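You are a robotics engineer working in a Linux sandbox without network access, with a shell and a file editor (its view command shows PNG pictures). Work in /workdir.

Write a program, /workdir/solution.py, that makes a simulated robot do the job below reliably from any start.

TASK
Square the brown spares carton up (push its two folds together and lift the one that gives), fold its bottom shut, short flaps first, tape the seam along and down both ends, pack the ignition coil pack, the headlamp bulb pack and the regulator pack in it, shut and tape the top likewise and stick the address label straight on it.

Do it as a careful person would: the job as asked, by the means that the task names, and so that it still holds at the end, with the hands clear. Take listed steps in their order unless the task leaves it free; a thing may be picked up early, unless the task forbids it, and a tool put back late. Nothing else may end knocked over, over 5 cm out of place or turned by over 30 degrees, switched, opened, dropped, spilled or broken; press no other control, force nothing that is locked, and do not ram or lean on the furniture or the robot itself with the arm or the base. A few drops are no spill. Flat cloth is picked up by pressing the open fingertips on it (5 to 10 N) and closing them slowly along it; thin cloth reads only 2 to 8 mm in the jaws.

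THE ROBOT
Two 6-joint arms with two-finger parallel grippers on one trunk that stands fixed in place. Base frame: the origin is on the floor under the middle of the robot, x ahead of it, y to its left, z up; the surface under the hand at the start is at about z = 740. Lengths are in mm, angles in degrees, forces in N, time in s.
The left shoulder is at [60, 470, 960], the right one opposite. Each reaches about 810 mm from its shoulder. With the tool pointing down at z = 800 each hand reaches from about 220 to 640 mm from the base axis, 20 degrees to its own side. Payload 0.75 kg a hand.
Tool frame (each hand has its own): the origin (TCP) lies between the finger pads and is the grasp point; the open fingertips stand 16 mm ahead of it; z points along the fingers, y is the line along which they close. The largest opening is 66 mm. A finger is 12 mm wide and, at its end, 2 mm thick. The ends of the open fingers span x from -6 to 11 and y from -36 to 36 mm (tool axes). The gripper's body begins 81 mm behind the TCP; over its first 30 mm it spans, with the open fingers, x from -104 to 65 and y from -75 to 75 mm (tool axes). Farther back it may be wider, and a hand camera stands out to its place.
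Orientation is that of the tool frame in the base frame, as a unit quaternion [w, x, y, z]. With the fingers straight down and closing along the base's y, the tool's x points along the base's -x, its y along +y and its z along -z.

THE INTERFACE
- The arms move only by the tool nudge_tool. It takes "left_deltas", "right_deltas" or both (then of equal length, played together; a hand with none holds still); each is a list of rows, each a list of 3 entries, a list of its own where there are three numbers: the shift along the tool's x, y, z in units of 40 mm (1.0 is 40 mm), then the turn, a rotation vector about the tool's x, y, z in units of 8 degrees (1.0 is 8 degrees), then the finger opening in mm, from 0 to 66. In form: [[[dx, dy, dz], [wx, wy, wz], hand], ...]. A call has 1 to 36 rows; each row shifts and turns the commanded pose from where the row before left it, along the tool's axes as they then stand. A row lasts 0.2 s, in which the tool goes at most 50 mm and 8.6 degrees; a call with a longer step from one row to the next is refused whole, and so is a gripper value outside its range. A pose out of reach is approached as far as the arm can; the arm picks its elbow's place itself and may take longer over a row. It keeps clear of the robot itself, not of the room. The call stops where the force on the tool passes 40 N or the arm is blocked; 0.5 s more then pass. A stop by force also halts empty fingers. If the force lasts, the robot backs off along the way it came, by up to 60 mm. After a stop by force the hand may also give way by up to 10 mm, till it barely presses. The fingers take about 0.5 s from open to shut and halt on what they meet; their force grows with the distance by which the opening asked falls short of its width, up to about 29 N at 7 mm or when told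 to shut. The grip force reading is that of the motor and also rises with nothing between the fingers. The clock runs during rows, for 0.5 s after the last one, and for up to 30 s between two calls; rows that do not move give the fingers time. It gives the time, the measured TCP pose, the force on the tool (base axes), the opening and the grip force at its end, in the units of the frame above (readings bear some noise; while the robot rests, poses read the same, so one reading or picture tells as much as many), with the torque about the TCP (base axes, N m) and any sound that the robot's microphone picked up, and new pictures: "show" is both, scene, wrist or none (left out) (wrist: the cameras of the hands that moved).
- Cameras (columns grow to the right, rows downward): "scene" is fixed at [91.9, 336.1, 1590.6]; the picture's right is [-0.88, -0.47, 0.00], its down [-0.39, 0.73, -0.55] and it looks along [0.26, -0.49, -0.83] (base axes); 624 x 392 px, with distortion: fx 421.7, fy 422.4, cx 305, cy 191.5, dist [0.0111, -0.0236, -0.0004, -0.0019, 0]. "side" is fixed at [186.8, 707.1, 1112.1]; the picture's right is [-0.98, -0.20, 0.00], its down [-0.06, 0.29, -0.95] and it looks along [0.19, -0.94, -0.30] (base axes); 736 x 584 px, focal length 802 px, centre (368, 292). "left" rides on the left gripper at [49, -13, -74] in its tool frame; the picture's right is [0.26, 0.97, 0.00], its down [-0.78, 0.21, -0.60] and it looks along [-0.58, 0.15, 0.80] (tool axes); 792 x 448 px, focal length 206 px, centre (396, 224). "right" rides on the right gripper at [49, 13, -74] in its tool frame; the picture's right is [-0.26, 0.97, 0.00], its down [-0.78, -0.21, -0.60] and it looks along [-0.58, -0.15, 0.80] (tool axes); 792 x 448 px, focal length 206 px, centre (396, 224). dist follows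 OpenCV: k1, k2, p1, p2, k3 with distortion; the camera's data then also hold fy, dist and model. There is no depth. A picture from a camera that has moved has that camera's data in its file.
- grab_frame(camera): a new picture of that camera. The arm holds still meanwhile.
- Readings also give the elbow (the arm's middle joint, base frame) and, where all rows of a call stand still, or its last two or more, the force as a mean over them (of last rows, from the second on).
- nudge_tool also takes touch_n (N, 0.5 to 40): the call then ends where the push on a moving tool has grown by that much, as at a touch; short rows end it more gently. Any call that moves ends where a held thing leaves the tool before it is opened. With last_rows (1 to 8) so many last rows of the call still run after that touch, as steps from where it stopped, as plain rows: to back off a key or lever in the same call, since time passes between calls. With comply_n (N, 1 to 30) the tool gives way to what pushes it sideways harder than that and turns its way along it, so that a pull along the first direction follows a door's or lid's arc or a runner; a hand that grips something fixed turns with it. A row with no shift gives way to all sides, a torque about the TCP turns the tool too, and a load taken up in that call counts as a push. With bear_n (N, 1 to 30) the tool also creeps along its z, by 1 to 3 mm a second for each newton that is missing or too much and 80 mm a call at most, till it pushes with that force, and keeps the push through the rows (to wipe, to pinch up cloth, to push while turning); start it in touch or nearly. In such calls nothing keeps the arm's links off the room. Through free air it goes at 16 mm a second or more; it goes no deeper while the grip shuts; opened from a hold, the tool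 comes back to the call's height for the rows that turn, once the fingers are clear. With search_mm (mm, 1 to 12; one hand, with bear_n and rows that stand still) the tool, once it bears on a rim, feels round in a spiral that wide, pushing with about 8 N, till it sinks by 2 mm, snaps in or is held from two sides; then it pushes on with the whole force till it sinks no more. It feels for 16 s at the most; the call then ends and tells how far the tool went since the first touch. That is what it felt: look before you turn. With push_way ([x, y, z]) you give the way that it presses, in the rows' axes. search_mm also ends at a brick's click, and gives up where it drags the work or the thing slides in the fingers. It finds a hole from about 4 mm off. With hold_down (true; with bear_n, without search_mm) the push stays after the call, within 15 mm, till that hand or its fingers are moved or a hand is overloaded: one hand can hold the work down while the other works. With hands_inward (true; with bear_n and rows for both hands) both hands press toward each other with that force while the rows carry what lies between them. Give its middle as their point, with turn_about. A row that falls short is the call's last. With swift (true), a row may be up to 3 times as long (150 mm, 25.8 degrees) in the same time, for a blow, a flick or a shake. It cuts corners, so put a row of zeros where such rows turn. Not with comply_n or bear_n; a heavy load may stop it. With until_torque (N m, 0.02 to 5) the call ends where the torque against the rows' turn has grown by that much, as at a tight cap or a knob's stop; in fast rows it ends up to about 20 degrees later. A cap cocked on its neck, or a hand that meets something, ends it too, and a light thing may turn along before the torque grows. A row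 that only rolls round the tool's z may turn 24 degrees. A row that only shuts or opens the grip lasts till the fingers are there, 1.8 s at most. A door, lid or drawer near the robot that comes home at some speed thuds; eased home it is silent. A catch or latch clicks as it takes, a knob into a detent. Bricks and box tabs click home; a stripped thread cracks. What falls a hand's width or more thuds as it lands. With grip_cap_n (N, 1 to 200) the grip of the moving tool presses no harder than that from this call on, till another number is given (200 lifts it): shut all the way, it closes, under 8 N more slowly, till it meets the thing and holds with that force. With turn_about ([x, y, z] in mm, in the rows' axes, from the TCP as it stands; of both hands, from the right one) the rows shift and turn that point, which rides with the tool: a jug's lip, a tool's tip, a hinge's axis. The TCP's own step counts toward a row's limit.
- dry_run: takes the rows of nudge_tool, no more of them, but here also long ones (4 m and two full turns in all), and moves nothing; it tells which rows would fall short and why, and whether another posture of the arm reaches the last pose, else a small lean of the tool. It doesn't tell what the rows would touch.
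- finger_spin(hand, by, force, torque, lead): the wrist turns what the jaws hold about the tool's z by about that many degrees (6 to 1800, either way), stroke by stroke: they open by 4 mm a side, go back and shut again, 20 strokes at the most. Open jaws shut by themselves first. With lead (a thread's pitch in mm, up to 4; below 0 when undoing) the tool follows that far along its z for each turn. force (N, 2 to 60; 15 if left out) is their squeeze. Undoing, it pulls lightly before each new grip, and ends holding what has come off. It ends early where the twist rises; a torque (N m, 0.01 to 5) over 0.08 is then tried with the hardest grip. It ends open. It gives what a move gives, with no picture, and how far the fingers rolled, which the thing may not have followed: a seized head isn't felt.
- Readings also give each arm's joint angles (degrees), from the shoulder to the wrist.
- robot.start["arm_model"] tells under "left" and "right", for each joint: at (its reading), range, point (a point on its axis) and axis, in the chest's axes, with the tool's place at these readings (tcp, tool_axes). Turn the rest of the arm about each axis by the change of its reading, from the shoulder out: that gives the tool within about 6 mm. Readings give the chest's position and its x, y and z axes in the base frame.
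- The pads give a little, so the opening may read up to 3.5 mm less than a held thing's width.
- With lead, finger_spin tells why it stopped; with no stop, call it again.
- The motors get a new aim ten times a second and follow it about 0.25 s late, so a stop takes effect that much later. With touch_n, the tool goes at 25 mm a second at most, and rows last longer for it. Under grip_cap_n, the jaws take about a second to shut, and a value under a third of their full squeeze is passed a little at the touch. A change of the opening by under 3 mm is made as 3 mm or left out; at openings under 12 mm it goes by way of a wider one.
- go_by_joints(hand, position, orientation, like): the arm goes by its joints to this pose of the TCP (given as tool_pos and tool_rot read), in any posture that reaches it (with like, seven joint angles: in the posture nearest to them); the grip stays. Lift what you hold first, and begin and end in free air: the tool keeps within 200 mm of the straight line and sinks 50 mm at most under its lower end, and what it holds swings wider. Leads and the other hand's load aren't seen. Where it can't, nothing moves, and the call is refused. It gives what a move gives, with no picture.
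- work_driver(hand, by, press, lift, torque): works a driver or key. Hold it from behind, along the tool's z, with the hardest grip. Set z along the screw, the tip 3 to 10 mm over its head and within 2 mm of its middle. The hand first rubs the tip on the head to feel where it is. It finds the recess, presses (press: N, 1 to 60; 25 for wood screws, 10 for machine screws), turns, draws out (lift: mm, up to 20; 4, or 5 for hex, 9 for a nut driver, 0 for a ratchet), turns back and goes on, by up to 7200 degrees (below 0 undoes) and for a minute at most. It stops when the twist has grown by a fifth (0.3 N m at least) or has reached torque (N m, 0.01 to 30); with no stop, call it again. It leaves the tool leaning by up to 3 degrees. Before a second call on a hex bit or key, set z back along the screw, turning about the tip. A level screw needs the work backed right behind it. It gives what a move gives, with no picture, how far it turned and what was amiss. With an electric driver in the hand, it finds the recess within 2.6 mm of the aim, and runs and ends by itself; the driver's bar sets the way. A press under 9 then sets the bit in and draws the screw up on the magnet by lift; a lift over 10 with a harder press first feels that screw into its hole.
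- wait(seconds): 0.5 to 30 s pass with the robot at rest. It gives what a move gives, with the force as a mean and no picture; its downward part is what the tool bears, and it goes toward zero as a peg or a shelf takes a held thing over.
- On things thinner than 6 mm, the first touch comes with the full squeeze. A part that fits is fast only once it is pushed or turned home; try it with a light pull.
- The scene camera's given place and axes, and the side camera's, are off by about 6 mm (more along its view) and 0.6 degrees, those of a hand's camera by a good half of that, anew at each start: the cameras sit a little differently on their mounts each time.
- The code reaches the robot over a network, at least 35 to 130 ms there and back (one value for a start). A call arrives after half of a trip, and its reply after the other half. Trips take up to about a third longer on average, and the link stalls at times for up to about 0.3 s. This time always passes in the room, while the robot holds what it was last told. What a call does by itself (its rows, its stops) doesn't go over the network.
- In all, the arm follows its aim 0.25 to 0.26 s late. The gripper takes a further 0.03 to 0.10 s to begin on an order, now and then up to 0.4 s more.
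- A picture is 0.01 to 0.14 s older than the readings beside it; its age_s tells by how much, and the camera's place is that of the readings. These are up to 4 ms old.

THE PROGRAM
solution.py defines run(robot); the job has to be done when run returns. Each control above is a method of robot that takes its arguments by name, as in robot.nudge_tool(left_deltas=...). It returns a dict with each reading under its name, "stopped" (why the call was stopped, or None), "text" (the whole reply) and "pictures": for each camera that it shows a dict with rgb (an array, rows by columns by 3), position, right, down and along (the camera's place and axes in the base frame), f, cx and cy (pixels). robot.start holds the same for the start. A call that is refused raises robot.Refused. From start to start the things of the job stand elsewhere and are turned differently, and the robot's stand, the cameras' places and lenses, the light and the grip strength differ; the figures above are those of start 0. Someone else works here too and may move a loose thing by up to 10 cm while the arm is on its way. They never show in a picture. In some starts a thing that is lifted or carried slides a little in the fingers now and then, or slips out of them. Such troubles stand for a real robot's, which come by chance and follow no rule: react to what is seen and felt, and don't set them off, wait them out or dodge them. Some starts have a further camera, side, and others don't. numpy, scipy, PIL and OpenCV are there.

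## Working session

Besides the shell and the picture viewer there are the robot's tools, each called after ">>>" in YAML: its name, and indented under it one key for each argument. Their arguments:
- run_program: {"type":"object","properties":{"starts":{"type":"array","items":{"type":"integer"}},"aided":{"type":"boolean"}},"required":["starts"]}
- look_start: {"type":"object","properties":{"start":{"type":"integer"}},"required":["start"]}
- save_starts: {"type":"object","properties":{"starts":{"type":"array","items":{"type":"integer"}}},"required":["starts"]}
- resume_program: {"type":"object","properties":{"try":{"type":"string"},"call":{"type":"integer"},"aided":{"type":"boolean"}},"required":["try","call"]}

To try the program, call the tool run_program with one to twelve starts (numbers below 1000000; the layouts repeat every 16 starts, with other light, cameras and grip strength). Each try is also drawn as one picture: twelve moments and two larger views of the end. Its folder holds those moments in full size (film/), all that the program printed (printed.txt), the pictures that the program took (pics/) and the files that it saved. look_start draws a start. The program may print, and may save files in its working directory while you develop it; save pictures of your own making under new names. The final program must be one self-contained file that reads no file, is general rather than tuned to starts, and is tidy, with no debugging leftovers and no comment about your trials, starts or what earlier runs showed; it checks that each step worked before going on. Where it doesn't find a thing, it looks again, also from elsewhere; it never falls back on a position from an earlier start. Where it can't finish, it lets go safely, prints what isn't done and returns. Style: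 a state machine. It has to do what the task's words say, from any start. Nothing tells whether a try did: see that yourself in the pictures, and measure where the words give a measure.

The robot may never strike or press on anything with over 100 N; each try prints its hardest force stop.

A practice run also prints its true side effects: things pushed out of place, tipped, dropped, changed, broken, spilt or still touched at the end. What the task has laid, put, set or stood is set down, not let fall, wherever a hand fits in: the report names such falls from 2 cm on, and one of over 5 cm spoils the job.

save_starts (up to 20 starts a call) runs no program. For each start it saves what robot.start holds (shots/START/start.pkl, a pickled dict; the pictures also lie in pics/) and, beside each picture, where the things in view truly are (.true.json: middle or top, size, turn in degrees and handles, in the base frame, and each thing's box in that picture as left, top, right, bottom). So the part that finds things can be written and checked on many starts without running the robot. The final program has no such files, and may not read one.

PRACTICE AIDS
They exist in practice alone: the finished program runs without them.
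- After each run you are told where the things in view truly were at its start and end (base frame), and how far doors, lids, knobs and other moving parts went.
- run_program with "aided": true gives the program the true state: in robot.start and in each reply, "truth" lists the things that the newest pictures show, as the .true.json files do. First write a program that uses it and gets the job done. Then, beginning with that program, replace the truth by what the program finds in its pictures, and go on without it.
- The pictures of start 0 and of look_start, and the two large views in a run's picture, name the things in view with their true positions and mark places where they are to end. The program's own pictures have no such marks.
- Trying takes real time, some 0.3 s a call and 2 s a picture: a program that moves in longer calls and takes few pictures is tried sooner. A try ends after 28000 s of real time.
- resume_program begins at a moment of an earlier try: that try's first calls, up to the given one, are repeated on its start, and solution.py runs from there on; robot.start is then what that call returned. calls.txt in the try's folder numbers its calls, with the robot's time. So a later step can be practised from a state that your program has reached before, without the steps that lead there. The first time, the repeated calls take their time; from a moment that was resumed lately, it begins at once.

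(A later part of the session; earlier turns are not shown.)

```bash
cd /workdir; cat src/see.py
```

```text
TABLE=740.
CARD,BLUE,YELLOW,GREEN,WHITE,GREY,RED,TAPE=range(8)
CORNERS=np.array([[a,b,c] for a in(-1,1) for b in(-1,1) for c in(-1,1)],float)
RIMS=[(i,j) for i in range(8) for j in range(i) if np.abs(CORNERS[i]-CORNERS[j]).sum()==2]
def turn(axis,deg): return rv(unit(axis)*deg)
class Shape:
    """A set of boxes: middles, axes, half sizes and materials."""
    def __init__(s,boxes):
        s.boxes=list(boxes); s.C,s.R,s.H,s.kind=(np.array([b[i] for b in s.boxes]) for i in range(4))
    def __add__(s,o): return Shape(s.boxes+o.boxes)
    def placed(s,p,R): return Shape((p+R@c,R@r,h,k) for c,r,h,k in s.boxes)
    def points(s,box,local): return s.C[box]+np.einsum('nij,nj->ni',s.R[box],local*s.H[box])
    def corners(s): return s.points(np.repeat(np.arange(len(s.C)),8),np.tile(CORNERS,(len(s.C),1)))
    def edges(s):
        """Points along all the boxes' edges."""
        local=np.array([CORNERS[i]*(1-k)+CORNERS[j]*k for i,j in RIMS for k in np.linspace(0,1,7)])
        return s.points(np.repeat(np.arange(len(s.C)),len(local)),np.tile(local,(len(s.C),1)))
    def distance(s,points): return (np.abs(np.einsum('nbi,bij->nbj',points[:,None]-s.C,s.R))-s.H).max(2).min()
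    def cast(s,eye,rays):
        """Distance, box and face normal of what each ray meets first (box -1: nothing)."""
        o=np.einsum('bi,bij->bj',eye-s.C,s.R); d=np.einsum('ni,bij->nbj',rays,s.R); d=np.where(np.abs(d)<1e-9,1e-9,d)
        a=(-o-np.sign(d)*s.H)/d; near=a.max(2); far=((-o+np.sign(d)*s.H)/d).min(2)
        near=np.where((near<far)&(near>0),near,np.inf); box=near.argmin(1); n=np.arange(len(rays)); face=a[n,box].argmax(1)
        return near[n,box],np.where(np.isfinite(near[n,box]),box,-1),-s.R[box,:,face]*np.sign(d[n,box,face])[:,None]
def carton(wall=90,top=(0,0,0,0),bottom=(0,0,0,0)):
    """In its own axes (length, width, toward the top); flaps in the order front, back, left, right."""
    c,s=np.cos(np.radians(wall)),np.sin(np.radians(wall)); d,n=V(c,s,0),V(s,-c,0); out=[]
    for i,(mid,along,inward) in enumerate(((-75*d,X,Y),(75*d,X,-Y),(-110*X,d,n),(110*X,d,-n))):
        half,high,flap,slot=(110,50.5,75,SLOT[0]) if i<2 else (75,47,70,SLOT[1]); mid=mid-1.75*inward
        out.append((mid,np.column_stack([along,inward,Z]),V(half,1.75,high),CARD))
        for up,a in((Z,np.radians(top[i])),(-Z,np.radians(bottom[i]))):
            way=up*np.cos(a)+inward*np.sin(a)
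            out.append((mid+up*high+way*flap/2,np.column_stack([along,np.cross(way,along),way]),V(half-slot,1.75,flap/2),CARD))
    return Shape(out)
SLOT=[0,2]
PACKS={BLUE:V(125,45,42),YELLOW:V(85,45,45),GREEN:V(80,50,36)}
def block(size,kind): return Shape([(Z*size[2]/2,np.eye(3),V(*size)/2,kind)])
def disc(at,radius,half,kind,n=8):
    return Shape((V(*at),rz(np.pi*i/n),V(radius,radius*np.tan(np.pi/2/n),half),kind) for i in range(n))
ROLLER=V(102.5,-58,0); HANDLE=V(-125,-26.4,0)
GUN=(disc((0,0,0),52.6,24,TAPE)+disc((0,0,2),35.8,23,RED)+disc(ROLLER,12.8,24,TAPE,4)
     +Shape([(HANDLE,np.eye(3),V(64,10,14.3),RED),(V(69.2,-20.3,0),rz(np.radians(-63.5)),V(49,.4,24),TAPE)]))
LABEL=block((114,76,.4),WHITE); FEEDER=block((118,120,75),GREY).placed(X*26,np.eye(3)); STAND=block((400,1200,833),GREY)
def lookup(image,uv):
    uv=np.asarray(uv,np.float32)-.5; flat=uv.reshape(-1,2); pad=-len(flat)%500
    flat=np.vstack([flat,np.zeros((pad,2),np.float32)]).reshape(-1,500,2)
    out=cv2.remap(image,flat,None,cv2.INTER_LINEAR,borderMode=cv2.BORDER_CONSTANT,borderValue=np.nan)
    return out.ravel()[:out.size-pad].reshape(uv.shape[:-1])
class View:
    """One picture, with the camera's place and a map for each material."""
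    def __init__(s,pic,p,R,levels=None):
        s.p,s.R=p,R; s.f=V(pic['f'],pic.get('fy',pic['f'])); s.c=V(pic['cx'],pic['cy']); s.dist=np.array(pic.get('dist',np.zeros(5)),float)
        s.rgb=pic['rgb']; soft=cv2.GaussianBlur(s.rgb.astype(np.float32),(0,0),.8); r,g,b=np.log(soft+8).transpose(2,0,1)
        s.light=(r+g+b)/3; s.warm=r-b; s.green=g-(r+b)/2; s.size=V(*r.shape[::-1])
        s.levels=s.table_levels() if levels is None else levels; w,g,light=s.warm-s.levels[0],s.green-s.levels[1],s.light-s.levels[2]
        ramp=lambda x,a,b:np.clip((x-a)/(b-a),0,1).astype(np.float32); plain=ramp(-w,.08,.3)
        s.pure={CARD:ramp(w,.03,.12)*ramp(-w,-.45,-.3),BLUE:ramp(-w,.8,1.3),YELLOW:ramp(w,.3,.9)*ramp(g,.1,.3),GREEN:ramp(g,.15,.35)*ramp(-w,.2,.5),
                RED:ramp(-g,.1,.5)*ramp(w,.1,.4),TAPE:ramp(w,.2,.7)*ramp(-g,-.45,-.3),WHITE:ramp(-w,.08,.22)*ramp(light,-.35,.05)}
        s.maps={**s.pure,CARD:ramp(w,-.03,.2)*1.3*(1-.7*ramp(w,.5,.75))}
        for k in PACKS: s.maps[k]=np.maximum(s.pure[k],np.maximum(plain,ramp(w,.3,.6))*np.clip(cv2.GaussianBlur(s.pure[k],(0,0),5)*6,0,.9))
        s.dark=cv2.dilate(((s.light<4.3)&(w<-.2)&(w>-.75)&(g<.15)).astype(np.float32),np.ones((3,3)))
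        s.blurs={}
    def table_levels(s):
        """Warmth, greenness and brightness of the bare table."""
        uv=s.project(np.stack(np.meshgrid(np.arange(270,640,6.),np.arange(-640,380,6.),[TABLE]),-1).reshape(-1,3))
        light,warm,green=(lookup(m,uv) for m in(s.light,cv2.GaussianBlur(s.warm,(0,0),2),s.green))
        lit=light>np.nanpercentile(light,80)-.6; mid=np.percentile(warm[lit],60); lit&=(warm>mid-.2)&(warm<mid+.1)
        return V(np.percentile(warm[lit],35),np.median(green[lit]),np.median(light[lit]))
    def blurred(s,kind,sigma):
        if (kind,sigma) not in s.blurs: s.blurs[kind,sigma]=cv2.GaussianBlur(s.maps[kind],(0,0),sigma)
        return s.blurs[kind,sigma]
    def project(s,P,p=None,R=None):
        Q=(P-(s.p if p is None else p))@(s.R if R is None else R); z=np.maximum(Q[...,2],5); x,y=Q[...,0]/z,Q[...,1]/z
        if s.dist.any():
            k1,k2,p1,p2,k3=s.dist; r=np.minimum(x*x+y*y,1.2); k=1+r*(k1+r*(k2+r*k3))
            x,y=x*k+2*p1*x*y+p2*(r+2*x*x),y*k+p1*(r+2*y*y)+2*p2*x*y
        return np.stack([x,y],-1)*s.f+s.c
    def rays(s,uv):
        K=np.array([[s.f[0],0,s.c[0]],[0,s.f[1],s.c[1]],[0,0,1]]); xy=cv2.undistortPoints(np.asarray(uv,float).reshape(-1,1,2),K,s.dist)[:,0]
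        d=np.c_[xy,np.ones(len(xy))]@s.R.T; return d/np.linalg.norm(d,axis=1)[:,None]
    def onto(s,uv,z):
        d=s.rays(uv); return s.p+d*((z-s.p[2])/d[:,2])[:,None]
    def outline(s,shape,spacing=5):
        """Points on the edges that the picture should show; normals point out of the material."""
        box,local,step=[],[],[]
        for b in range(len(shape.C)):
            uv=s.project(shape.points(np.full(8,b),CORNERS))
            for i,j in RIMS:
                n=min(int(np.linalg.norm(uv[i]-uv[j])/spacing),40); t=(np.arange(n)[:,None]+.5)/max(n,1)
                box+=[b]*n; local+=list(CORNERS[i]*(1-t)+CORNERS[j]*t); step+=[(CORNERS[j]-CORNERS[i])*.002]*n
        box,local,step=np.array(box,int),np.reshape(local,(-1,3)),np.reshape(step,(-1,3)); P=shape.points(box,local); uv=s.project(P)
        keep=((uv>4)&(uv<s.size-4)).all(1)&((P-s.p)@s.R[:,2]>30)
        if not keep.any(): return None
        box,local,step,P,uv=box[keep],local[keep],step[keep],P[keep],uv[keep]
        t=s.project(shape.points(box,local+step))-uv; n=t[:,::-1]*[1,-1]/np.linalg.norm(t,axis=1)[:,None]
        far=np.linalg.norm(P-s.p,axis=1); seen=shape.cast(s.p,(P-s.p)/far[:,None])[0]>far-1
        hit={k:shape.cast(s.p,s.rays(uv+n*k)) for k in(-2.5,-.15,.15,2.5)}
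        mine={k:(h[1]>=0)&(shape.kind[h[1]]==shape.kind[box]) for k,h in hit.items()}
        rim=(mine[-.15]!=mine[.15])&(mine[-2.5]==mine[-.15])&(mine[2.5]==mine[.15])
        a,b=hit[-2.5],hit[2.5]; crease=mine[-2.5]&mine[2.5]&mine[.15]&mine[-.15]&(((a[2]*b[2]).sum(1)<.75)|(np.abs(np.nan_to_num(a[0],posinf=0)-np.nan_to_num(b[0],posinf=0))>40))
        n[mine[.15]&rim]*=-1; keep=seen&(rim|crease)
        return dict(box=box[keep],local=local[keep],uv=uv[keep],n=n[keep],rim=rim[keep],kind=shape.kind[box[keep]])
    def find(s,o,reach):
        """Where each of those points lies in the picture, and how clear its edge is."""
        k=np.arange(-reach-1,reach+1.1,.5); t=o['n'][:,::-1]*[1,-1]
        uv=o['uv'][:,None,None]+o['n'][:,None,None]*k[:,None,None]+t[:,None,None]*np.arange(-2,3)[:,None]
        slope=lambda m,i:(lambda v:v[:,:-4]-v[:,4:])(lookup(m,uv[i]).mean(2)); r=np.zeros((len(t),len(k)-4))
        for kind in set(o['kind']):
            i=(o['kind']==kind)&o['rim']
            if i.any(): r[i]=np.maximum(slope(s.maps[kind],i),0)+np.clip(-slope(s.light,i),0,1)*.8
        i=~o['rim']
        if i.any(): r[i]=np.minimum(np.abs(slope(s.light,i))*2.5,2)*.6
        k=k[2:-2]; r=np.nan_to_num(r); j=np.clip((r*np.exp(-.5*(k/reach)**2)).argmax(1),1,len(k)-2); n=np.arange(len(t))
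        j=np.clip(j+np.stack([r[n,j-1],r[n,j],r[n,j+1]]).argmax(0)-1,1,len(k)-2)
        a,b,c=r[n,j-1],r[n,j],r[n,j+1]; at=k[j]+np.clip(.25*(a-c)/np.minimum(a-2*b+c,-1e-6),-.5,.5)
        uv=o['uv']+o['n']*at[:,None]; clear=np.clip((b-.15)/.3,0,1)*((b>=a)&(b>=c))
        inside,outside=(np.nan_to_num(lookup(s.dark,uv+o['n']*k),nan=1)>.3 for k in(-3,3))
        o['open']=~inside&~(outside&((np.abs(at)>1.6)|(clear<.5))); return uv,clear*~inside*np.where(outside,.5,1)
def solve(misfit,x,spread,mean=None,soft=.7):
    """Robust Gauss-Newton; misfit gives weights and pixel distances, spread is the prior's width."""
    x=np.array(x,float); mean=x.copy() if mean is None else mean; w,r0=misfit(x); P=np.diag(1/np.square(spread))
    J=np.column_stack([(misfit(x+d)[1]-r0)/d.sum() for d in np.diag(spread)*1e-3]); d=np.zeros(len(x))
    for k in(4,2,1.4,1,1,1):
        u=w/(1+((r0+J@d)/(soft*k))**2); H=J.T@(J*u[:,None])+P; d=-np.linalg.solve(H,J.T@(u*r0)+P@(x-mean))
    return x+d,H,r0+J@d
def measure(view,shape,reach):
    o=view.outline(shape)
    if o is not None and len(o['uv']): o['at'],o['clear']=view.find(o,reach); return o
def offsets(view,o,shape,*camera): return ((view.project(shape.points(o['box'],o['local']),*camera)-o['at'])*o['n']).sum(1)
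def fit(views,make,x,spread,reaches=(6,4,3)):
    """Settle a model's parameters on the edges, each camera giving a little; gives them, their uncertainty and the share of edges that agree."""
    n=len(x); x=mean=np.r_[x,np.zeros(6*len(views))]; spread=np.r_[spread,np.tile(WOBBLE,len(views))]; views=[copy.copy(v) for v in views]; mounts=[(v.p,v.R) for v in views]
    def camera(i,x): return mounts[i][0]+x[n+6*i:][:3],mounts[i][1]@rv(x[n+6*i+3:][:3])
    for reach in reaches:
        shape=make(x[:n])
        for i,v in enumerate(views): v.p,v.R=camera(i,x)
        found={i:o for i,v in enumerate(views) if (o:=measure(v,shape,reach))}
        if not found: return x[:n],spread[:n],0.
        w=np.concatenate([o['clear'] for o in found.values()])
        def misfit(y):
            m=shape if (y[:n]==x[:n]).all() else make(y[:n]); return w*.5,np.concatenate([offsets(views[i],o,m,*camera(i,y)) for i,o in found.items()])
        x,H,r=solve(misfit,x,spread,mean,max(.7,reach/4))
    return x[:n],np.sqrt(np.diag(np.linalg.inv(H)))[:n],(w*(np.abs(r)<1.6)).sum()/max(sum(o['open'].sum() for o in found.values()),len(w)*.4)
WOBBLE=V(1,1,1,.2,.2,.2)
def contrast(view,shape,o,uv,margin):
    """How much more of the material lies just inside the outline than just outside, for each set of pixels."""
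    total=0
    for kind in set(o['kind'][o['rim']]):
        i=o['rim']&(o['kind']==kind); m=view.blurred(kind,margin/2); n=o['n'][i]*margin
        total=total+np.nan_to_num(lookup(m,uv[:,i]-n)-lookup(m,uv[:,i]+n)).sum(1)
    return total+np.zeros(len(uv))
def search(views,make,x,span,step,swing,turn_step):
    """Try places and turns around x (whose first entries are x, y and yaw) and give the best."""
    g=np.arange(-(span//step),span//step+1)*step; shifts=np.stack(np.meshgrid(g,g,[0.]),-1).reshape(-1,3); best=(-1e9,x)
    for yaw in np.arange(-(swing//turn_step),swing//turn_step+1)*turn_step:
        y=np.array(x,float); y[2]+=yaw; shape=make(y); score=np.zeros(len(shifts))
        for view in views:
            o=view.outline(shape,7)
            if o is None or not o['rim'].any(): continue
            P=shape.points(o['box'],o['local']); margin=np.clip(step*view.f[0]/norm(P.mean(0)-view.p),2.5,8)
            score+=contrast(view,shape,o,view.project(P+shifts[:,None]),round(margin))/len(P)**.5
        y[:2]+=shifts[score.argmax(),:2]
        if score.max()>best[0]: best=(score.max(),y)
    return best[1]
def upright(shape,z): return lambda x:shape.placed(V(x[0],x[1],z),rz(np.radians(x[2])))
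FLAT=carton(2).placed(V(0,0,6.1),np.column_stack([X,Z,-Y]))
THINGS={'flat':upright(FLAT,TABLE),'gun':upright(GUN,TABLE+29),'label':upright(LABEL,TABLE+75),**{k:upright(block(v,k),TABLE+9) for k,v in PACKS.items()}}
BOARD=upright(block((170,200,9),CARD),TABLE)
def lying(x):
    """The carton on its front wall: that wall's middle, yaw and the angle of the end walls."""
    u=heading(x[2]); a=np.radians(x[3])
    return carton(x[3]).placed(V(x[0],x[1],TABLE+3.5)+75*(u*np.cos(a)+Z*np.sin(a)),np.column_stack([u,Z,np.cross(u,Z)]))
def patch(view,kind,size,z,area):
    """Middles of the places on the level z where a patch of that size best shows the material."""
    xs,ys=np.arange(area[0],area[1],3.),np.arange(area[2],area[3],3.); P=np.stack(np.meshgrid(xs,ys,[z]),-1)[:,:,0]
    m=np.nan_to_num(lookup(view.pure[kind],view.project(P))); m=cv2.GaussianBlur(m,(0,0),size/9)-cv2.GaussianBlur(m,(0,0),size/3)
    return P[np.unravel_index(m.argmax(),m.shape)]
def spot(view,name,near=None):
    """Find a thing that lies on the table: x, y, yaw and the share of its edges that agree."""
    make=THINGS[name]; area=(230,720,-760,420) if near is None else (near[0]-150,near[0]+150,near[1]-150,near[1]+150)
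    if name=='flat':
        x=search([view],make,V(*patch(view,CARD,250,TABLE+8,(300,600,-450,50))[:2],-90),120,12,45,5); x=search([view],make,x,16,4,5,2.5)
    elif name=='gun':
        x=search([view],make,V(*patch(view,RED,70,TABLE+54,area)[:2],0),150,10,60,6); x=search([view],make,x,12,4,6,3)
    elif name=='label':
        x=search([view],make,V(*patch(view,WHITE,90,TABLE+75,(420,680,20,320))[:2],0),36,4,60,5)
    else:
        x=search([view],make,V(*patch(view,name,60,TABLE+40,(250,560,-200,400) if near is None else area)[:2],0),32,4,90,7.5)
    x,_,share=fit([view],make,x,(8,8,6),(5,3,3)); return x,share
def nearest_turn(M): u,_,w=np.linalg.svd(M); return u@w
TIP_CORNERS=np.array([[8,-33.7,16],[8,33.7,16]])
class Rig:
    """What is known of the cameras' mounts and the joints' zeros: the scene camera, then for each arm six joints and its camera."""
    SPREAD=np.r_[[7]*3,[.6]*3,np.tile([1,1,1,3,1.5,2,3.5,2.5,4.5,.35,.35,.35],2)]
    def __init__(s): s.fix=np.zeros(30); s.levels={}
    def zeros(s,hand,fix=None): return (s.fix if fix is None else fix)[6 if hand=='left' else 18:][:12]
    def mount(s,hand,fix=None):
        a=s.zeros(hand,fix); return CAMP[hand]+a[6:9],nearest_turn(CAMA[hand])@rv(a[9:])
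    def camera(s,name,base,fix=None):
        if name=='scene': a=s.fix if fix is None else fix; return base[0]+a[:3],base[1]@rv(a[3:6])
        p,R=fk(name,base+s.zeros(name,fix)[:6]); c,C=s.mount(name,fix); return p+R@c,R@C
    def view(s,name,pic,joints=None):
        base=joints if name!='scene' else (V(*pic['position']),nearest_turn(np.column_stack([pic['right'],pic['down'],pic['along']])))
        v=View(pic,*s.camera(name,base),s.levels.get(name)); v.name,v.base=name,base; return v
    def fingertips(s,hand,views):
        """The two fingertips' corners in a hand's pictures: the fingers alone are dark in all of them."""
        bright=np.max([v.rgb.mean(2).astype(np.float32) for v in views],0); out=[]
        for side,guess in zip((-1,1),views[0].project(TIP_CORNERS,*s.mount(hand))):
            x,y=(guess-32).astype(int); w=cv2.resize(bright[y:y+64,x:x+64],None,fx=4,fy=4,interpolation=cv2.INTER_CUBIC)
            part=cv2.connectedComponents((w<np.mean(np.percentile(w,(8,80)))).astype(np.uint8))[1]; root=part[150:,0 if side<0 else -1]
            if not root.any(): return None
            xy=np.argwhere(part==np.bincount(root[root>0]).argmax())[:,::-1]; k=xy@V(-side*.7,-1)
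            out.append((xy[k>k.max()-1.5].mean(0)+.5)/4+[x,y])
        return np.array(out)
    def aim(s,view,shape):
        """Turn one hand picture's camera onto the things; true if enough of their edges agree."""
        o=view.outline(shape,8)
        if o is None or o['rim'].sum()<15: return False
        g=np.arange(-9,9.1,1.2); turns=np.stack(np.meshgrid(g,g,g),-1).reshape(-1,3); p,R=view.p,view.R
        Q=(shape.points(o['box'],o['local'])-p)@R@Rot.from_rotvec(turns,degrees=True).as_matrix()
        x=np.r_[0,0,0,turns[contrast(view,shape,o,view.project(Q,O,np.eye(3)),5).argmax()]]
        for reach in(11,8,5,3):
            view.p,view.R=p+x[:3],R@rv(x[3:]); o=measure(view,shape,reach)
            if o is None: return False
            x,_,r=solve(lambda x:(o['clear'],offsets(view,o,shape,p+x[:3],R@rv(x[3:]))),x,V(10,10,10,4,4,4),np.zeros(6),max(.7,reach/4))
        view.p,view.R=p+x[:3],R@rv(x[3:]); return (o['clear']*(np.abs(r)<1.6)).sum()>max(25,.4*o['open'].sum())
    def calibrate(s,views,places):
        """Fit cameras, joint zeros and the things' places to all pictures at once."""
        names=list(places); tips={}
        def shape(x): return sum((THINGS[n](x[30+3*i:]) for i,n in enumerate(names[1:],1)),THINGS[names[0]](x[30:]))
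        x=np.r_[s.fix,np.ravel([places[n] for n in names])]; mean=np.r_[np.zeros(30),x[30:]]; spread=np.r_[s.SPREAD,np.tile([25,25,5],len(names))]
        for hand in SIDE:
            own=[v for v in views if v.name==hand]
            if own and (t:=s.fingertips(hand,own)) is not None: tips[hand]=(own[0],t)
        used=[v for v in views if v.name=='scene' or s.aim(v,shape(x))]
        for turn,reach in enumerate((3,6,4,3,3)):
            found=[(v,o) for v in used if (o:=measure(v,shape(x),reach))]
            w=np.concatenate([o['clear']*(.5 if v.name=='scene' else .2) for v,o in found]+[np.ones(4)]*len(tips))
            def misfit(x):
                m=shape(x)
                return w,np.concatenate([offsets(v,o,m,*s.camera(v.name,v.base,x)) for v,o in found]+[(v.project(TIP_CORNERS,*s.mount(h,x))-t).ravel() for h,(v,t) in tips.items()])
            for soft in((8,2) if turn==0 else(max(.8,reach/4),)): x,H,r=solve(misfit,x,spread,mean,soft)
            s.fix=x[:30]; used=views
            for v in views: v.p,v.R=s.camera(v.name,v.base)
        shares=[]
        for v,o in found: shares.append((v.name,(o['clear']*(np.abs(r[:len(o['uv'])])<1.6)).sum()/max(o['open'].sum(),30))); r=r[len(o['uv']):]
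        return {n:x[30+3*i:33+3*i] for i,n in enumerate(names)},shares
```

```bash
cd /workdir; cat src/j1.py src/j2.py src/j3.py
```

```text
SURVEY={'left':((300,70,910,0,45,200),(430,140,920,-70,20,220),(390,0,920,-30,30,150),(440,20,910,-110,50,150),(380,260,980,-90,50,120)),
        'right':((310,-300,960,-20,35,150),(300,-310,950,50,50,210),(430,-480,910,100,30,210),(440,-440,930,110,0,130),(400,-520,940,80,50,110))}
PARKS=[V(a,-42,128,0,75,0) for a in(0,-35,35,-70,70)]+[V(a,10,90,0,5,0) for a in(-35,70)]
def hidden_share(hand,q,eye,points):
    """The share of the points that the arm hides from the eye."""
    p,R,elbow,wrist=fk(hand,q,True); k=np.linspace(0,1,7)[:,None]; rays=points-eye; rays/=norm(rays,axis=1)[:,None]
    balls=np.vstack([a+(b-a)*k for a,b in((shoulder(hand),elbow),(elbow,wrist),(wrist,p))])
    return (norm(np.cross(rays[:,None],balls-eye),axis=2)<np.r_[[45]*15,60,95,100,85,55,40]).any(1).mean()
def vantage(hand,target,far=270,tilt=40,swing=0):
    """A pose from which the hand's camera sees the target just ahead of the fingers."""
    R=tilted(rz(np.radians(swing))@((target-shoulder(hand))*[1,1,0]),tilt)
    for more in range(0,200,20):
        p=target-R@(CAMP[hand]+(far+more)*V(-.17,0,.98))
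        if margin(ik(hand,p,R))>12: break
    return p,R
class Looking:
    """Finding things with the cameras."""
    def view(s,name):
        pic=s.robot.grab_frame(camera=name)['pictures'][name]
        return s.rig.view(name,pic,None if name=='scene' else s.arms.raw(name))
    def park(s,floor):
        """Take both arms out of the scene camera's way."""
        eye=V(*s.robot.start['pictures']['scene']['position']) if s.eye is None else s.eye; s.eye=eye
        area=np.stack(np.meshgrid(np.arange(280,620,40.),np.arange(-620,320,40.),[760]),-1).reshape(-1,3)
        s.arms.play({h:s.arms.over(h,*fk(h,min(PARKS,key=lambda q:round(hidden_share(h,q,eye,area)*25))),floor,66) for h in SIDE})
    def locate(s,what,make,guesses,spread,cameras,target=None,floor=None,least=.4,wide=(110,7,36,6)):
        """Fit a model near one of the guesses; failing that search widely, then look again from elsewhere."""
        for swing in(None,0,25):
            if swing is not None:
                if target is None: break
                s.arms.play({h:s.arms.over(h,*vantage(h,target,swing=swing*SIDE[h]),floor) for h in SIDE if h in cameras})
            views=[s.view(c) for c in cameras]; best=lambda starts:max((fit(views,make,search(views,make,x,15,3,6,3),spread,(8,6,4,3)) for x in starts),key=lambda f:f[2])
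            found=best(guesses)
            if found[2]<least+.12:
                other=best([search(views,make,x,*wide) for x in guesses])
                if other[2]>found[2]+.05: found=other
            print('   found',s.robot.n,np.round(found[0],1).tolist(),np.round(found[1][:2],1),round(found[2],2))
            if found[2]>=least and found[1][:2].max()<3: return found[0]
        raise Trouble(f'the {what} is not to be seen')
    def survey(s):
        """Look over the table from several places; find the things and calibrate cameras and joints on them."""
        s.rig.fix=np.zeros(30); s.rig.levels={}; s.arms.reset(); s.park(900); scene=s.view('scene'); views=[scene]
        for poses in zip(*SURVEY.values()):
            s.arms.play({h:s.arms.over(h,V(*w[:3]),tilted(heading(w[3]),*w[4:]),860) for h,w in zip(SURVEY,poses)})
            views+=[s.view(h) for h in SIDE]
        s.rig.levels={c:np.median([v.levels for v in views if v.name==c],0) for c in('scene',*SIDE)}
        seen={n:spot(scene,n) for n in THINGS}; places={n:x for n,(x,share) in seen.items() if share>.45}
        if len(places)<3: raise Trouble('too few things are in sight')
        for _ in range(2):
            s.places,shares=s.rig.calibrate(views,places); places=dict(s.places)
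            if len(places)==len(THINGS): break
            for n in set(THINGS)-set(places):
                x,_,share=max((fit(views,THINGS[n],spot(v,n)[0],(8,8,6)) for v in views[::1+(n=='flat')]),key=lambda f:f[2]*(f[1][:2].max()<2))
                if share<.35: raise Trouble(f'the {n} is not to be seen')
                places[n]=x
        s.arms.reset(); packs=sum((THINGS[k](s.places[k]) for k in(YELLOW,GREEN)),THINGS[BLUE](s.places[BLUE]))
        x=search([scene],BOARD,V(*packs.C.mean(0)[:2],s.places[BLUE][2]),16,4,10,5); s.places['board']=fit([scene],lambda x:BOARD(x)+packs,x,(8,8,6))[0]
        if min(np.median([a for n,a in shares if n==c]) for c in('scene',*SIDE))<.35: raise Trouble('the pictures do not agree')
        return 'draw_near'

def left_at_fold(p,u,lean,push=None,tilt=24):
    """Waypoint at which the shut left fingertips are at p, facing along u and leaning toward the robot."""
    R=tilted(u,tilt,90)@rv(Y*-lean); return p-R@V(lean*.3,0,16),R,0,push
def right_at_fold(p,u,push=None,tilt=17):
    """Waypoint at which the inner edge of the open right hand's outer fingertip is at p, facing against u."""
    R=tilted(-u,tilt,-90); return p-R@V(0,33*np.sign(R[:,1]@u),16)-Z*min(tilt*1.15,0),R,66,push
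def opening_path(left,right,u,slide,lean,force,angles):
    """Both hands' waypoints while the right fold rises; the left fold slides to keep that hand off the packs."""
    out=[],[]
    for a in angles:
        t=np.radians(a); shift=u*np.interp(a,(25,75),(0,slide)); near=left+shift; far=right+shift+u*150*(np.cos(t)-1)+Z*(150*np.sin(t)-5)
        push=capped(far-near,min(force,norm(far-near)/(52*np.sin(t))))
        out[0].append(left_at_fold(near,u,lean,push*[1,1,0]-Z,np.interp(a,(40,80),(24,43)))); out[1].append(right_at_fold(far,u,-push))
    return out
def folds(x,aside=0):
    u=heading(x[2]); c=V(x[0],x[1],TABLE); return c-u*185+np.cross(u,Z)*aside,c+u*185,u
def squaring_plan(x,things):
    """The room that the hands have for squaring a flat carton at x, and the slide, lean and offset that give it."""
    plans=[(-50,0,0,0)]
    for lean,aside in((0,0),(20,0),(30,33)):
        left,right,u=folds(x,aside); first=[left_at_fold(left-u*10+Z*2,u,lean),right_at_fold(right+u*15+Z*2,u)]
        for slide in range(70,-1,-10):
            path=opening_path(left+u*8,right,u,slide,lean,9,range(25,96,10))[0]
            if slack('left',path)>4:
                plans.append((min(10,clearance(things,first+path)),slide,lean,aside)); break
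    return max(plans,key=lambda plan:plan[0])
def upending_path(c,u,goal_x,tilt=15):
    """Poses of a hand that pinches the upper wall at its near crease and rolls the tube onto its far end."""
    h=np.cross(Z,u); edge=V(c[0],c[1],TABLE)+h*126; grip=Z*155.3-h*178; out=[]
    for k in np.linspace(0,1,20):
        T=rv(-u*90*k); t=np.radians(tilt*np.interp(k,(.7,1),(1,0)))
        out.append(tip(edge+h*(goal_x-78.5-edge[0])*min(1,k*2.2)+Z*4*np.sin(np.pi*k)+T@grip,T@frame(h*np.cos(t)-Z*np.sin(t),u)))
    return out
class Erecting:
    """From the flat carton to a tube that stands bottom up."""
    def obstacles(s): return sum((THINGS[k](s.places[k]) for k in(*PACKS,'gun')),STAND+upright(FEEDER,TABLE)(s.places['label']))
    def find_flat(s):
        s.places['flat']=x=s.locate('carton',THINGS['flat'],[s.places['flat']],(8,8,5),('scene',*SIDE),V(*s.places['flat'][:2],TABLE),880); return x
    def draw_near(s):
        """Draw the flat carton to the nearest place where both hands have room and reach to square it."""
        x=s.places['flat']; things=s.obstacles(); best=(-99,x)
        if x[0]<445 and squaring_plan(x,things)[0]>=7: return 'square'
        for goal in sorted((V(a,x[1]+b,x[2]) for a in range(365,440,10) for b in range(-110,111,10)),key=lambda g:norm(g-x)):
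            room=squaring_plan(goal,things)[0]
            if room>7: room=np.mean([squaring_plan(goal+d,things)[0] for d in(X*6,-X*6,Y*6,-Y*6)])
            if room>best[0]: best=room,goal
            if room>9: break
        goal=best[1]; print('goal',goal,best[0])
        def press(x,up,push=O): return tip(V(x[0],x[1],TABLE+9+up),tilted(heading(x[2]+90),0))+(66,push)
        s.arms.play({'left':s.arms.over('left',*vantage('left',V(*x[:2],TABLE),400),880),'right':s.arms.over('right',*press(x,110)[:2],850,66)})
        seen=s.find_flat()
        if norm(seen[:2]-x[:2])>25: return 'draw_near'
        way=unit((goal-seen)*[1,1,0]); goal[2]=seen[2]; end=goal+way*min(8,norm(goal-seen)*.1)
        s.arms.path('right',[press(seen,15)]); s.arms.path('right',[press(seen,0,-Z*9)],4,free=())
        s.arms.path('right',[press(seen,0,way*3-Z*9),press(end,0),press(end,0,-Z*4),press(end,10),press(end,110)],10,3,free=()); s.tell()
        s.places['flat']=goal; return 'square'
    def square(s):
        """Push the two folds together, lift the right one, and bend the creases far enough for the tube to stay square."""
        A=s.arms; x=s.places['flat']; things=s.obstacles(); _,slide,lean,aside=squaring_plan(x,things); left,right,u=folds(x,aside)
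        L=lambda p,push=O:left_at_fold(p,u,lean,push); R=lambda p,push=O:right_at_fold(p,u,push)
        A.play({'left':A.over('left',*L(left-u*20+Z*130)[:2],850,66),'right':A.over('right',*R(right+u*15+Z*130)[:2],850,66)})
        seen=s.find_flat(); room,slide,lean,aside=squaring_plan(seen,things); left,right,u=folds(seen,aside); print('plan',room,slide,lean,aside)
        if norm(seen[:2]-x[:2])>25 or room<1: return 'draw_near'
        left-=u*10; right+=u*15
        A.grip('left',0); A.both([L(left+Z*60)],[R(right+Z*60)]); A.both([L(left+Z*14)],[R(right+Z*14)],15)
        A.both([L(left+Z*2,-Z*5)],[R(right+Z*2,-Z*5)],3,free=()); s.tell()
        if max(A.error(h)[2] for h in SIDE)>5: raise Trouble('the fingertips do not get down beside the folds')
        left+=Z*(A.error('left')[2]+3)+u*10; right+=Z*(A.error('right')[2]+10.5)-u*15
        A.both([L(left-u*10),L(left),L(left,u*6)],[R(right+u*15),R(right),R(right,-u*6)],3,free=()); s.tell()
        span=lambda:norm(A.goal['right'][0]-R(O)[0]+A.error('right')-left-A.error('left')); flat=span(); raised=right-u*14+Z*58
        if flat<355: raise Trouble('the fingertips missed a fold')
        for force in(14,17,20,23,26):
            A.both([L(left,u*force-Z)],[R(raised,-unit(raised-left)*force)],4,free=()); print('gave',force,flat,flat-span())
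            if flat-span()>5: break
        if not 5<flat-span()<30: raise Trouble('the carton does not give')
        s.tell()
        A.both(*opening_path(left,right,u,slide,lean,force,np.linspace(28,93,28)),free=()); s.tell()
        hinge=right-Z*5+u*(slide-150); c=hinge-u*110
        def bend(a,share):
            t=np.radians(a); p=hinge+150*(u*np.cos(t)+Z*np.sin(t)); tilt=np.interp(a,(94,108,120),(17,1,-10)) if share==1 else -10
            return right_at_fold(p+Z*(tilt<1)*2,u,unit(hinge-u*(50+(a-94)*1.8)-p)*9*share,tilt)
        A.both([(None,None,None,O)],[bend(94,1)],free=()); p=A.goal['left'][0]
        A.path('left',[(p-u*6+Z*12,),(p-u*60+Z*160,),vantage('left',c+Z*75,400)+(66,)],free=()); s.tell()
        A.path('right',[bend(a,1) for a in np.linspace(94,137,18)],free=()); s.tell()
        A.path('right',[bend(a,.3) for a in np.linspace(137,92,14)]+[right_at_fold(hinge+u*20+Z*up,u,O,-10) for up in(165,230)],free=()); s.tell()
        s.places['tube']=V(c[0],c[1],seen[2],83); return 'upend'
    def find_tube(s):
        x=s.places['tube']; s.places['tube']=x=s.locate('carton',lying,[x],(8,8,5,8),('scene',*SIDE),V(x[0],x[1],820),930); return x
    def upend(s):
        """Pinch the upper wall through its near flap and roll the tube onto its far end, so that the bottom is up."""
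        A=s.arms; h='right'; middle=lambda x:lying(x).C[3]
        x=s.places['tube']; p,R=upending_path(middle(x),heading(x[2]),400)[0]
        A.play({h:A.over(h,p-R[:,2]*120+Z*110,R,930,66)}); seen=s.find_tube()
        if norm(seen[:2]-x[:2])>25: return 'upend'
        u=heading(seen[2]); away=np.cross(Z,u); c=middle(seen); path=upending_path(c,u,400); p,R=path[0]
        A.path(h,[(p-R[:,2]*110,R,50)]); A.path(h,[(p-away*100+Z*6,)]); A.path(h,[(p,)],15); A.grip(h,0,20); s.tell()
        if not 1.5<A.opening(h)<8: raise Trouble('the wall is not in the fingers')
        A.play({h:path},()); A.path(h,[(A.pose(h)[0]+Z*2,)],free=()); s.tell()
        c=A.pose(h)[0]-away*76.8; s.places['box']=V(c[0],c[1],seen[2],seen[3],0,0,0,0); return 'place_box'


HEIGHT={'bottom':866.,'top':792.3}
def standing(end):
    """Maker of the carton with that end up: x, y, yaw, the walls' angle and the four upper flaps' angles."""
    return lambda x:carton(x[3],x[4:8],[0 if end=='bottom' else 90]*4).placed(V(x[0],x[1],HEIGHT[end]),rz(np.radians(x[2])))
def flap_point(angle,radius,off):
    """Inward and upward from its crease: a point just outside a flap; and the way into its face."""
    t=np.radians(angle); return radius*np.sin(t)-off*np.cos(t),radius*np.cos(t)+off*np.sin(t),V(np.cos(t),-np.sin(t))
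class Rim:
    """The upper end of the standing carton; along runs to its far right end, across to its far left side."""
    def __init__(s,x,end):
        s.c=V(x[0],x[1],HEIGHT[end]+50.5); s.yaw=x[2]; s.along=heading(x[2]); s.across=np.cross(Z,s.along); s.askew=np.sign(90-x[3])*(end=='bottom')
    def at(s,along,across,up): return s.c+s.along*along+s.across*across+Z*up
    def on_short(s,hand,inward,up,way=(0,0)):
        """On a carton that is askew, one finger passes outside the sharp corner and keeps it from folding up."""
        d=s.along*SIDE[hand]; aside=-SIDE[hand]*s.askew*np.interp(inward,(-18,-5),(55,47))
        return tip(s.at(0,aside,up-3.5)+d*(inward-111.7),tilted(d,*((55,180) if hand=='left' else (30,0))))+(66,d*way[0]+Z*way[1])
    def fold_short(s,hand):
        points=[flap_point(a,50,5) for a in np.linspace(0,88,14)]
        return [s.on_short(hand,i,u,way*min(4,1+k*.3)) for k,(i,u,way) in enumerate(points)]
    def astride(s,end,up,gap=46,clear=1,push=0):
        """The right hand astride an end wall: its inner finger on the short flap, its outer one that far clear of the wall."""
        return tip(s.at(end*(113.5+clear-gap/2),10,up-3.5),tilted(s.across,8))+(gap,-Z*push)
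    def on_long(s,hand,inward,up,way=(0,0)):
        d=-s.across*SIDE[hand]; p=s.at(0,0,up)+d*(inward-76.8)
        if hand=='right': return tip(p,tilted(d,28))+(66,d*way[0]+Z*way[1])
        R=tilted(heading(s.yaw-32),56); return tip(p-R[:,1]*33*np.sign(R[:,1]@d),R)+(66,d*way[0]+Z*way[1])
    def fold_long(s,hand):
        angles=np.linspace(0,92,16); points=[flap_point(a,57,5+a/18) for a in angles]
        return [s.on_long(hand,i,u,way*np.interp(a,(0,12),(1,6))) for a,(i,u,way) in zip(angles,points)]
    def on_both(s,angle,push=0,up=0):
        """The left hand with one finger on each long flap, near their end."""
        inward,high,_=flap_point(angle,60,3.5); return tip(s.at(-80,0,high+up+4),tilted(s.along,45))+(min(66,2*(76.8-inward)),-Z*push)
    def beside_seam(s,up,push=0):
        """The left hand on the far flap, clear of the tape."""
        return tip(s.at(-20,52,up+11),tilted(heading(s.yaw-45),55))+(0,-Z*push)
class Folding:
    """Shutting the flaps of the end that is up."""
    def work_place(s):
        """Where both hands reach the carton all round, clear of the board."""
        x=V(*WORK,80,0,0,0,0); board=BOARD(s.places['board'])
        while x[1]>-250 and board.distance(upright(block((227,157,5),CARD),TABLE)(x).edges())<18: x[:2]-=(1.5,5)
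        return x
    def place_box(s):
        """Slide and turn the tube, still pinched, to the place of work."""
        A=s.arms; x=s.places['box']; goal=s.work_place(); p,R=A.goal['right']; p=p+R[:,2]*16; c=V(x[0],x[1],p[2]); path=[]
        for k in np.linspace(0,1,14)[1:]:
            T=rz(np.radians(goal[2]-x[2])*k); path.append(tip(c+V(*(goal-x)[:2],0)*k+T@(p-c),T@R))
        A.path('right',path,free=()); A.grip('right',30,200); A.path('right',[(A.goal['right'][0]+Z*110,)],20)
        s.places['box']=goal; s.end='bottom'; return 'short_flaps'
    def find_box(s,flaps=1.,walls=None,cameras=('scene',*SIDE)):
        x=s.places['box']; top=HEIGHT[s.end]+50
        s.places['box']=x=s.locate('carton',standing(s.end),[np.r_[x[:3],wall,x[4:]] for wall in walls or x[3:4]],(8,8,5,4,*[flaps]*4),cameras,V(x[0],x[1],top),top+100); return Rim(x,s.end)
    def short_flaps(s):
        """Fold both short flaps at once, so that the two pushes cancel."""
        A=s.arms; rim=Rim(s.places['box'],s.end); old=rim.c
        A.play({h:A.over(h,*rim.on_short(h,-50,115)[:2],rim.c[2]+92,66) for h in SIDE}); rim=s.find_box(3,(74,82,90)); s.tell()
        if norm(rim.c-old)>25: return 'short_flaps'
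        A.both(*[[rim.on_short(h,-36,50)] for h in SIDE]); A.both(*[[rim.on_short(h,-20,50)] for h in SIDE])
        A.both(*[[rim.on_short(h,-12,50)]+rim.fold_short(h)[:4] for h in SIDE],5,free=()); s.tell('s0',('scene','side'))
        A.both(*[rim.fold_short(h)[4:] for h in SIDE],free=()); s.tell('sh',('scene','side'))
        A.both(*[[rim.on_short(h,*flap_point(a,50,5)[:2]) for a in(70,45)]+[rim.on_short(h,-10,75),rim.on_short(h,-50,115)] for h in SIDE],15,free=())
        s.places['box'][6:]=48; return 'crease_short'
    def crease_short(s):
        """Pinch each short flap against its wall, so that it springs back only to level."""
        A=s.arms; h='right'; rim=s.find_box(6,(82,90)); s.tell()
        A.play({'left':A.over('left',*vantage('left',rim.c,430),rim.c[2]+100)})
        for end in(1,-1):
            A.play({h:A.over(h,*rim.astride(end,90,46,9)[:2],rim.c[2]+85,46)}); A.path(h,[rim.astride(end,45,46,9)])
            A.path(h,[rim.astride(end,-6,46,9,3),rim.astride(end,-16,46,2,3),rim.astride(end,-34,46,1,3)],6,free=()); s.tell()
            try: A.path(h,[rim.astride(end,-34,gap,1,1) for gap in range(41,10,-5)],free=())
            except Dropped: pass
            s.tell(); A.grip(h,0,20); s.tell(f'd{end}',('scene','side'))
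            try: A.path(h,[rim.astride(end,-34,gap,1,1) for gap in range(16,47,5)],free=())
            except Dropped: pass
            s.tell()
            A.path(h,[rim.astride(end,-6,46,3),rim.astride(end,95,46,9)],12,free=()); s.tell()
        s.places['box'][6:]=86; return 'long_flaps'
    def long_flaps(s):
        """Fold both long flaps at once; they spring back to a tent."""
        A=s.arms; rim=Rim(s.places['box'],s.end)
        A.play({h:A.over(h,*rim.on_long(h,-35,115)[:2],rim.c[2]+92,66) for h in SIDE}); rim=s.find_box(4); s.tell()
        A.both(*[[rim.on_long(h,-25,57)] for h in SIDE]); A.both(*[rim.fold_long(h) for h in SIDE],free=()); s.tell('lo',('scene','side'))
        A.both(*[[rim.on_long(h,*flap_point(a,57,8)[:2]) for a in(70,45)]+[rim.on_long(h,5,80),rim.on_long(h,-35,115)] for h in SIDE],15,free=())
        s.places['box'][4:6]=48; rim=s.find_box(8); s.tell(); return 'take_gun'
WORK=V(378,-180,-45)
```

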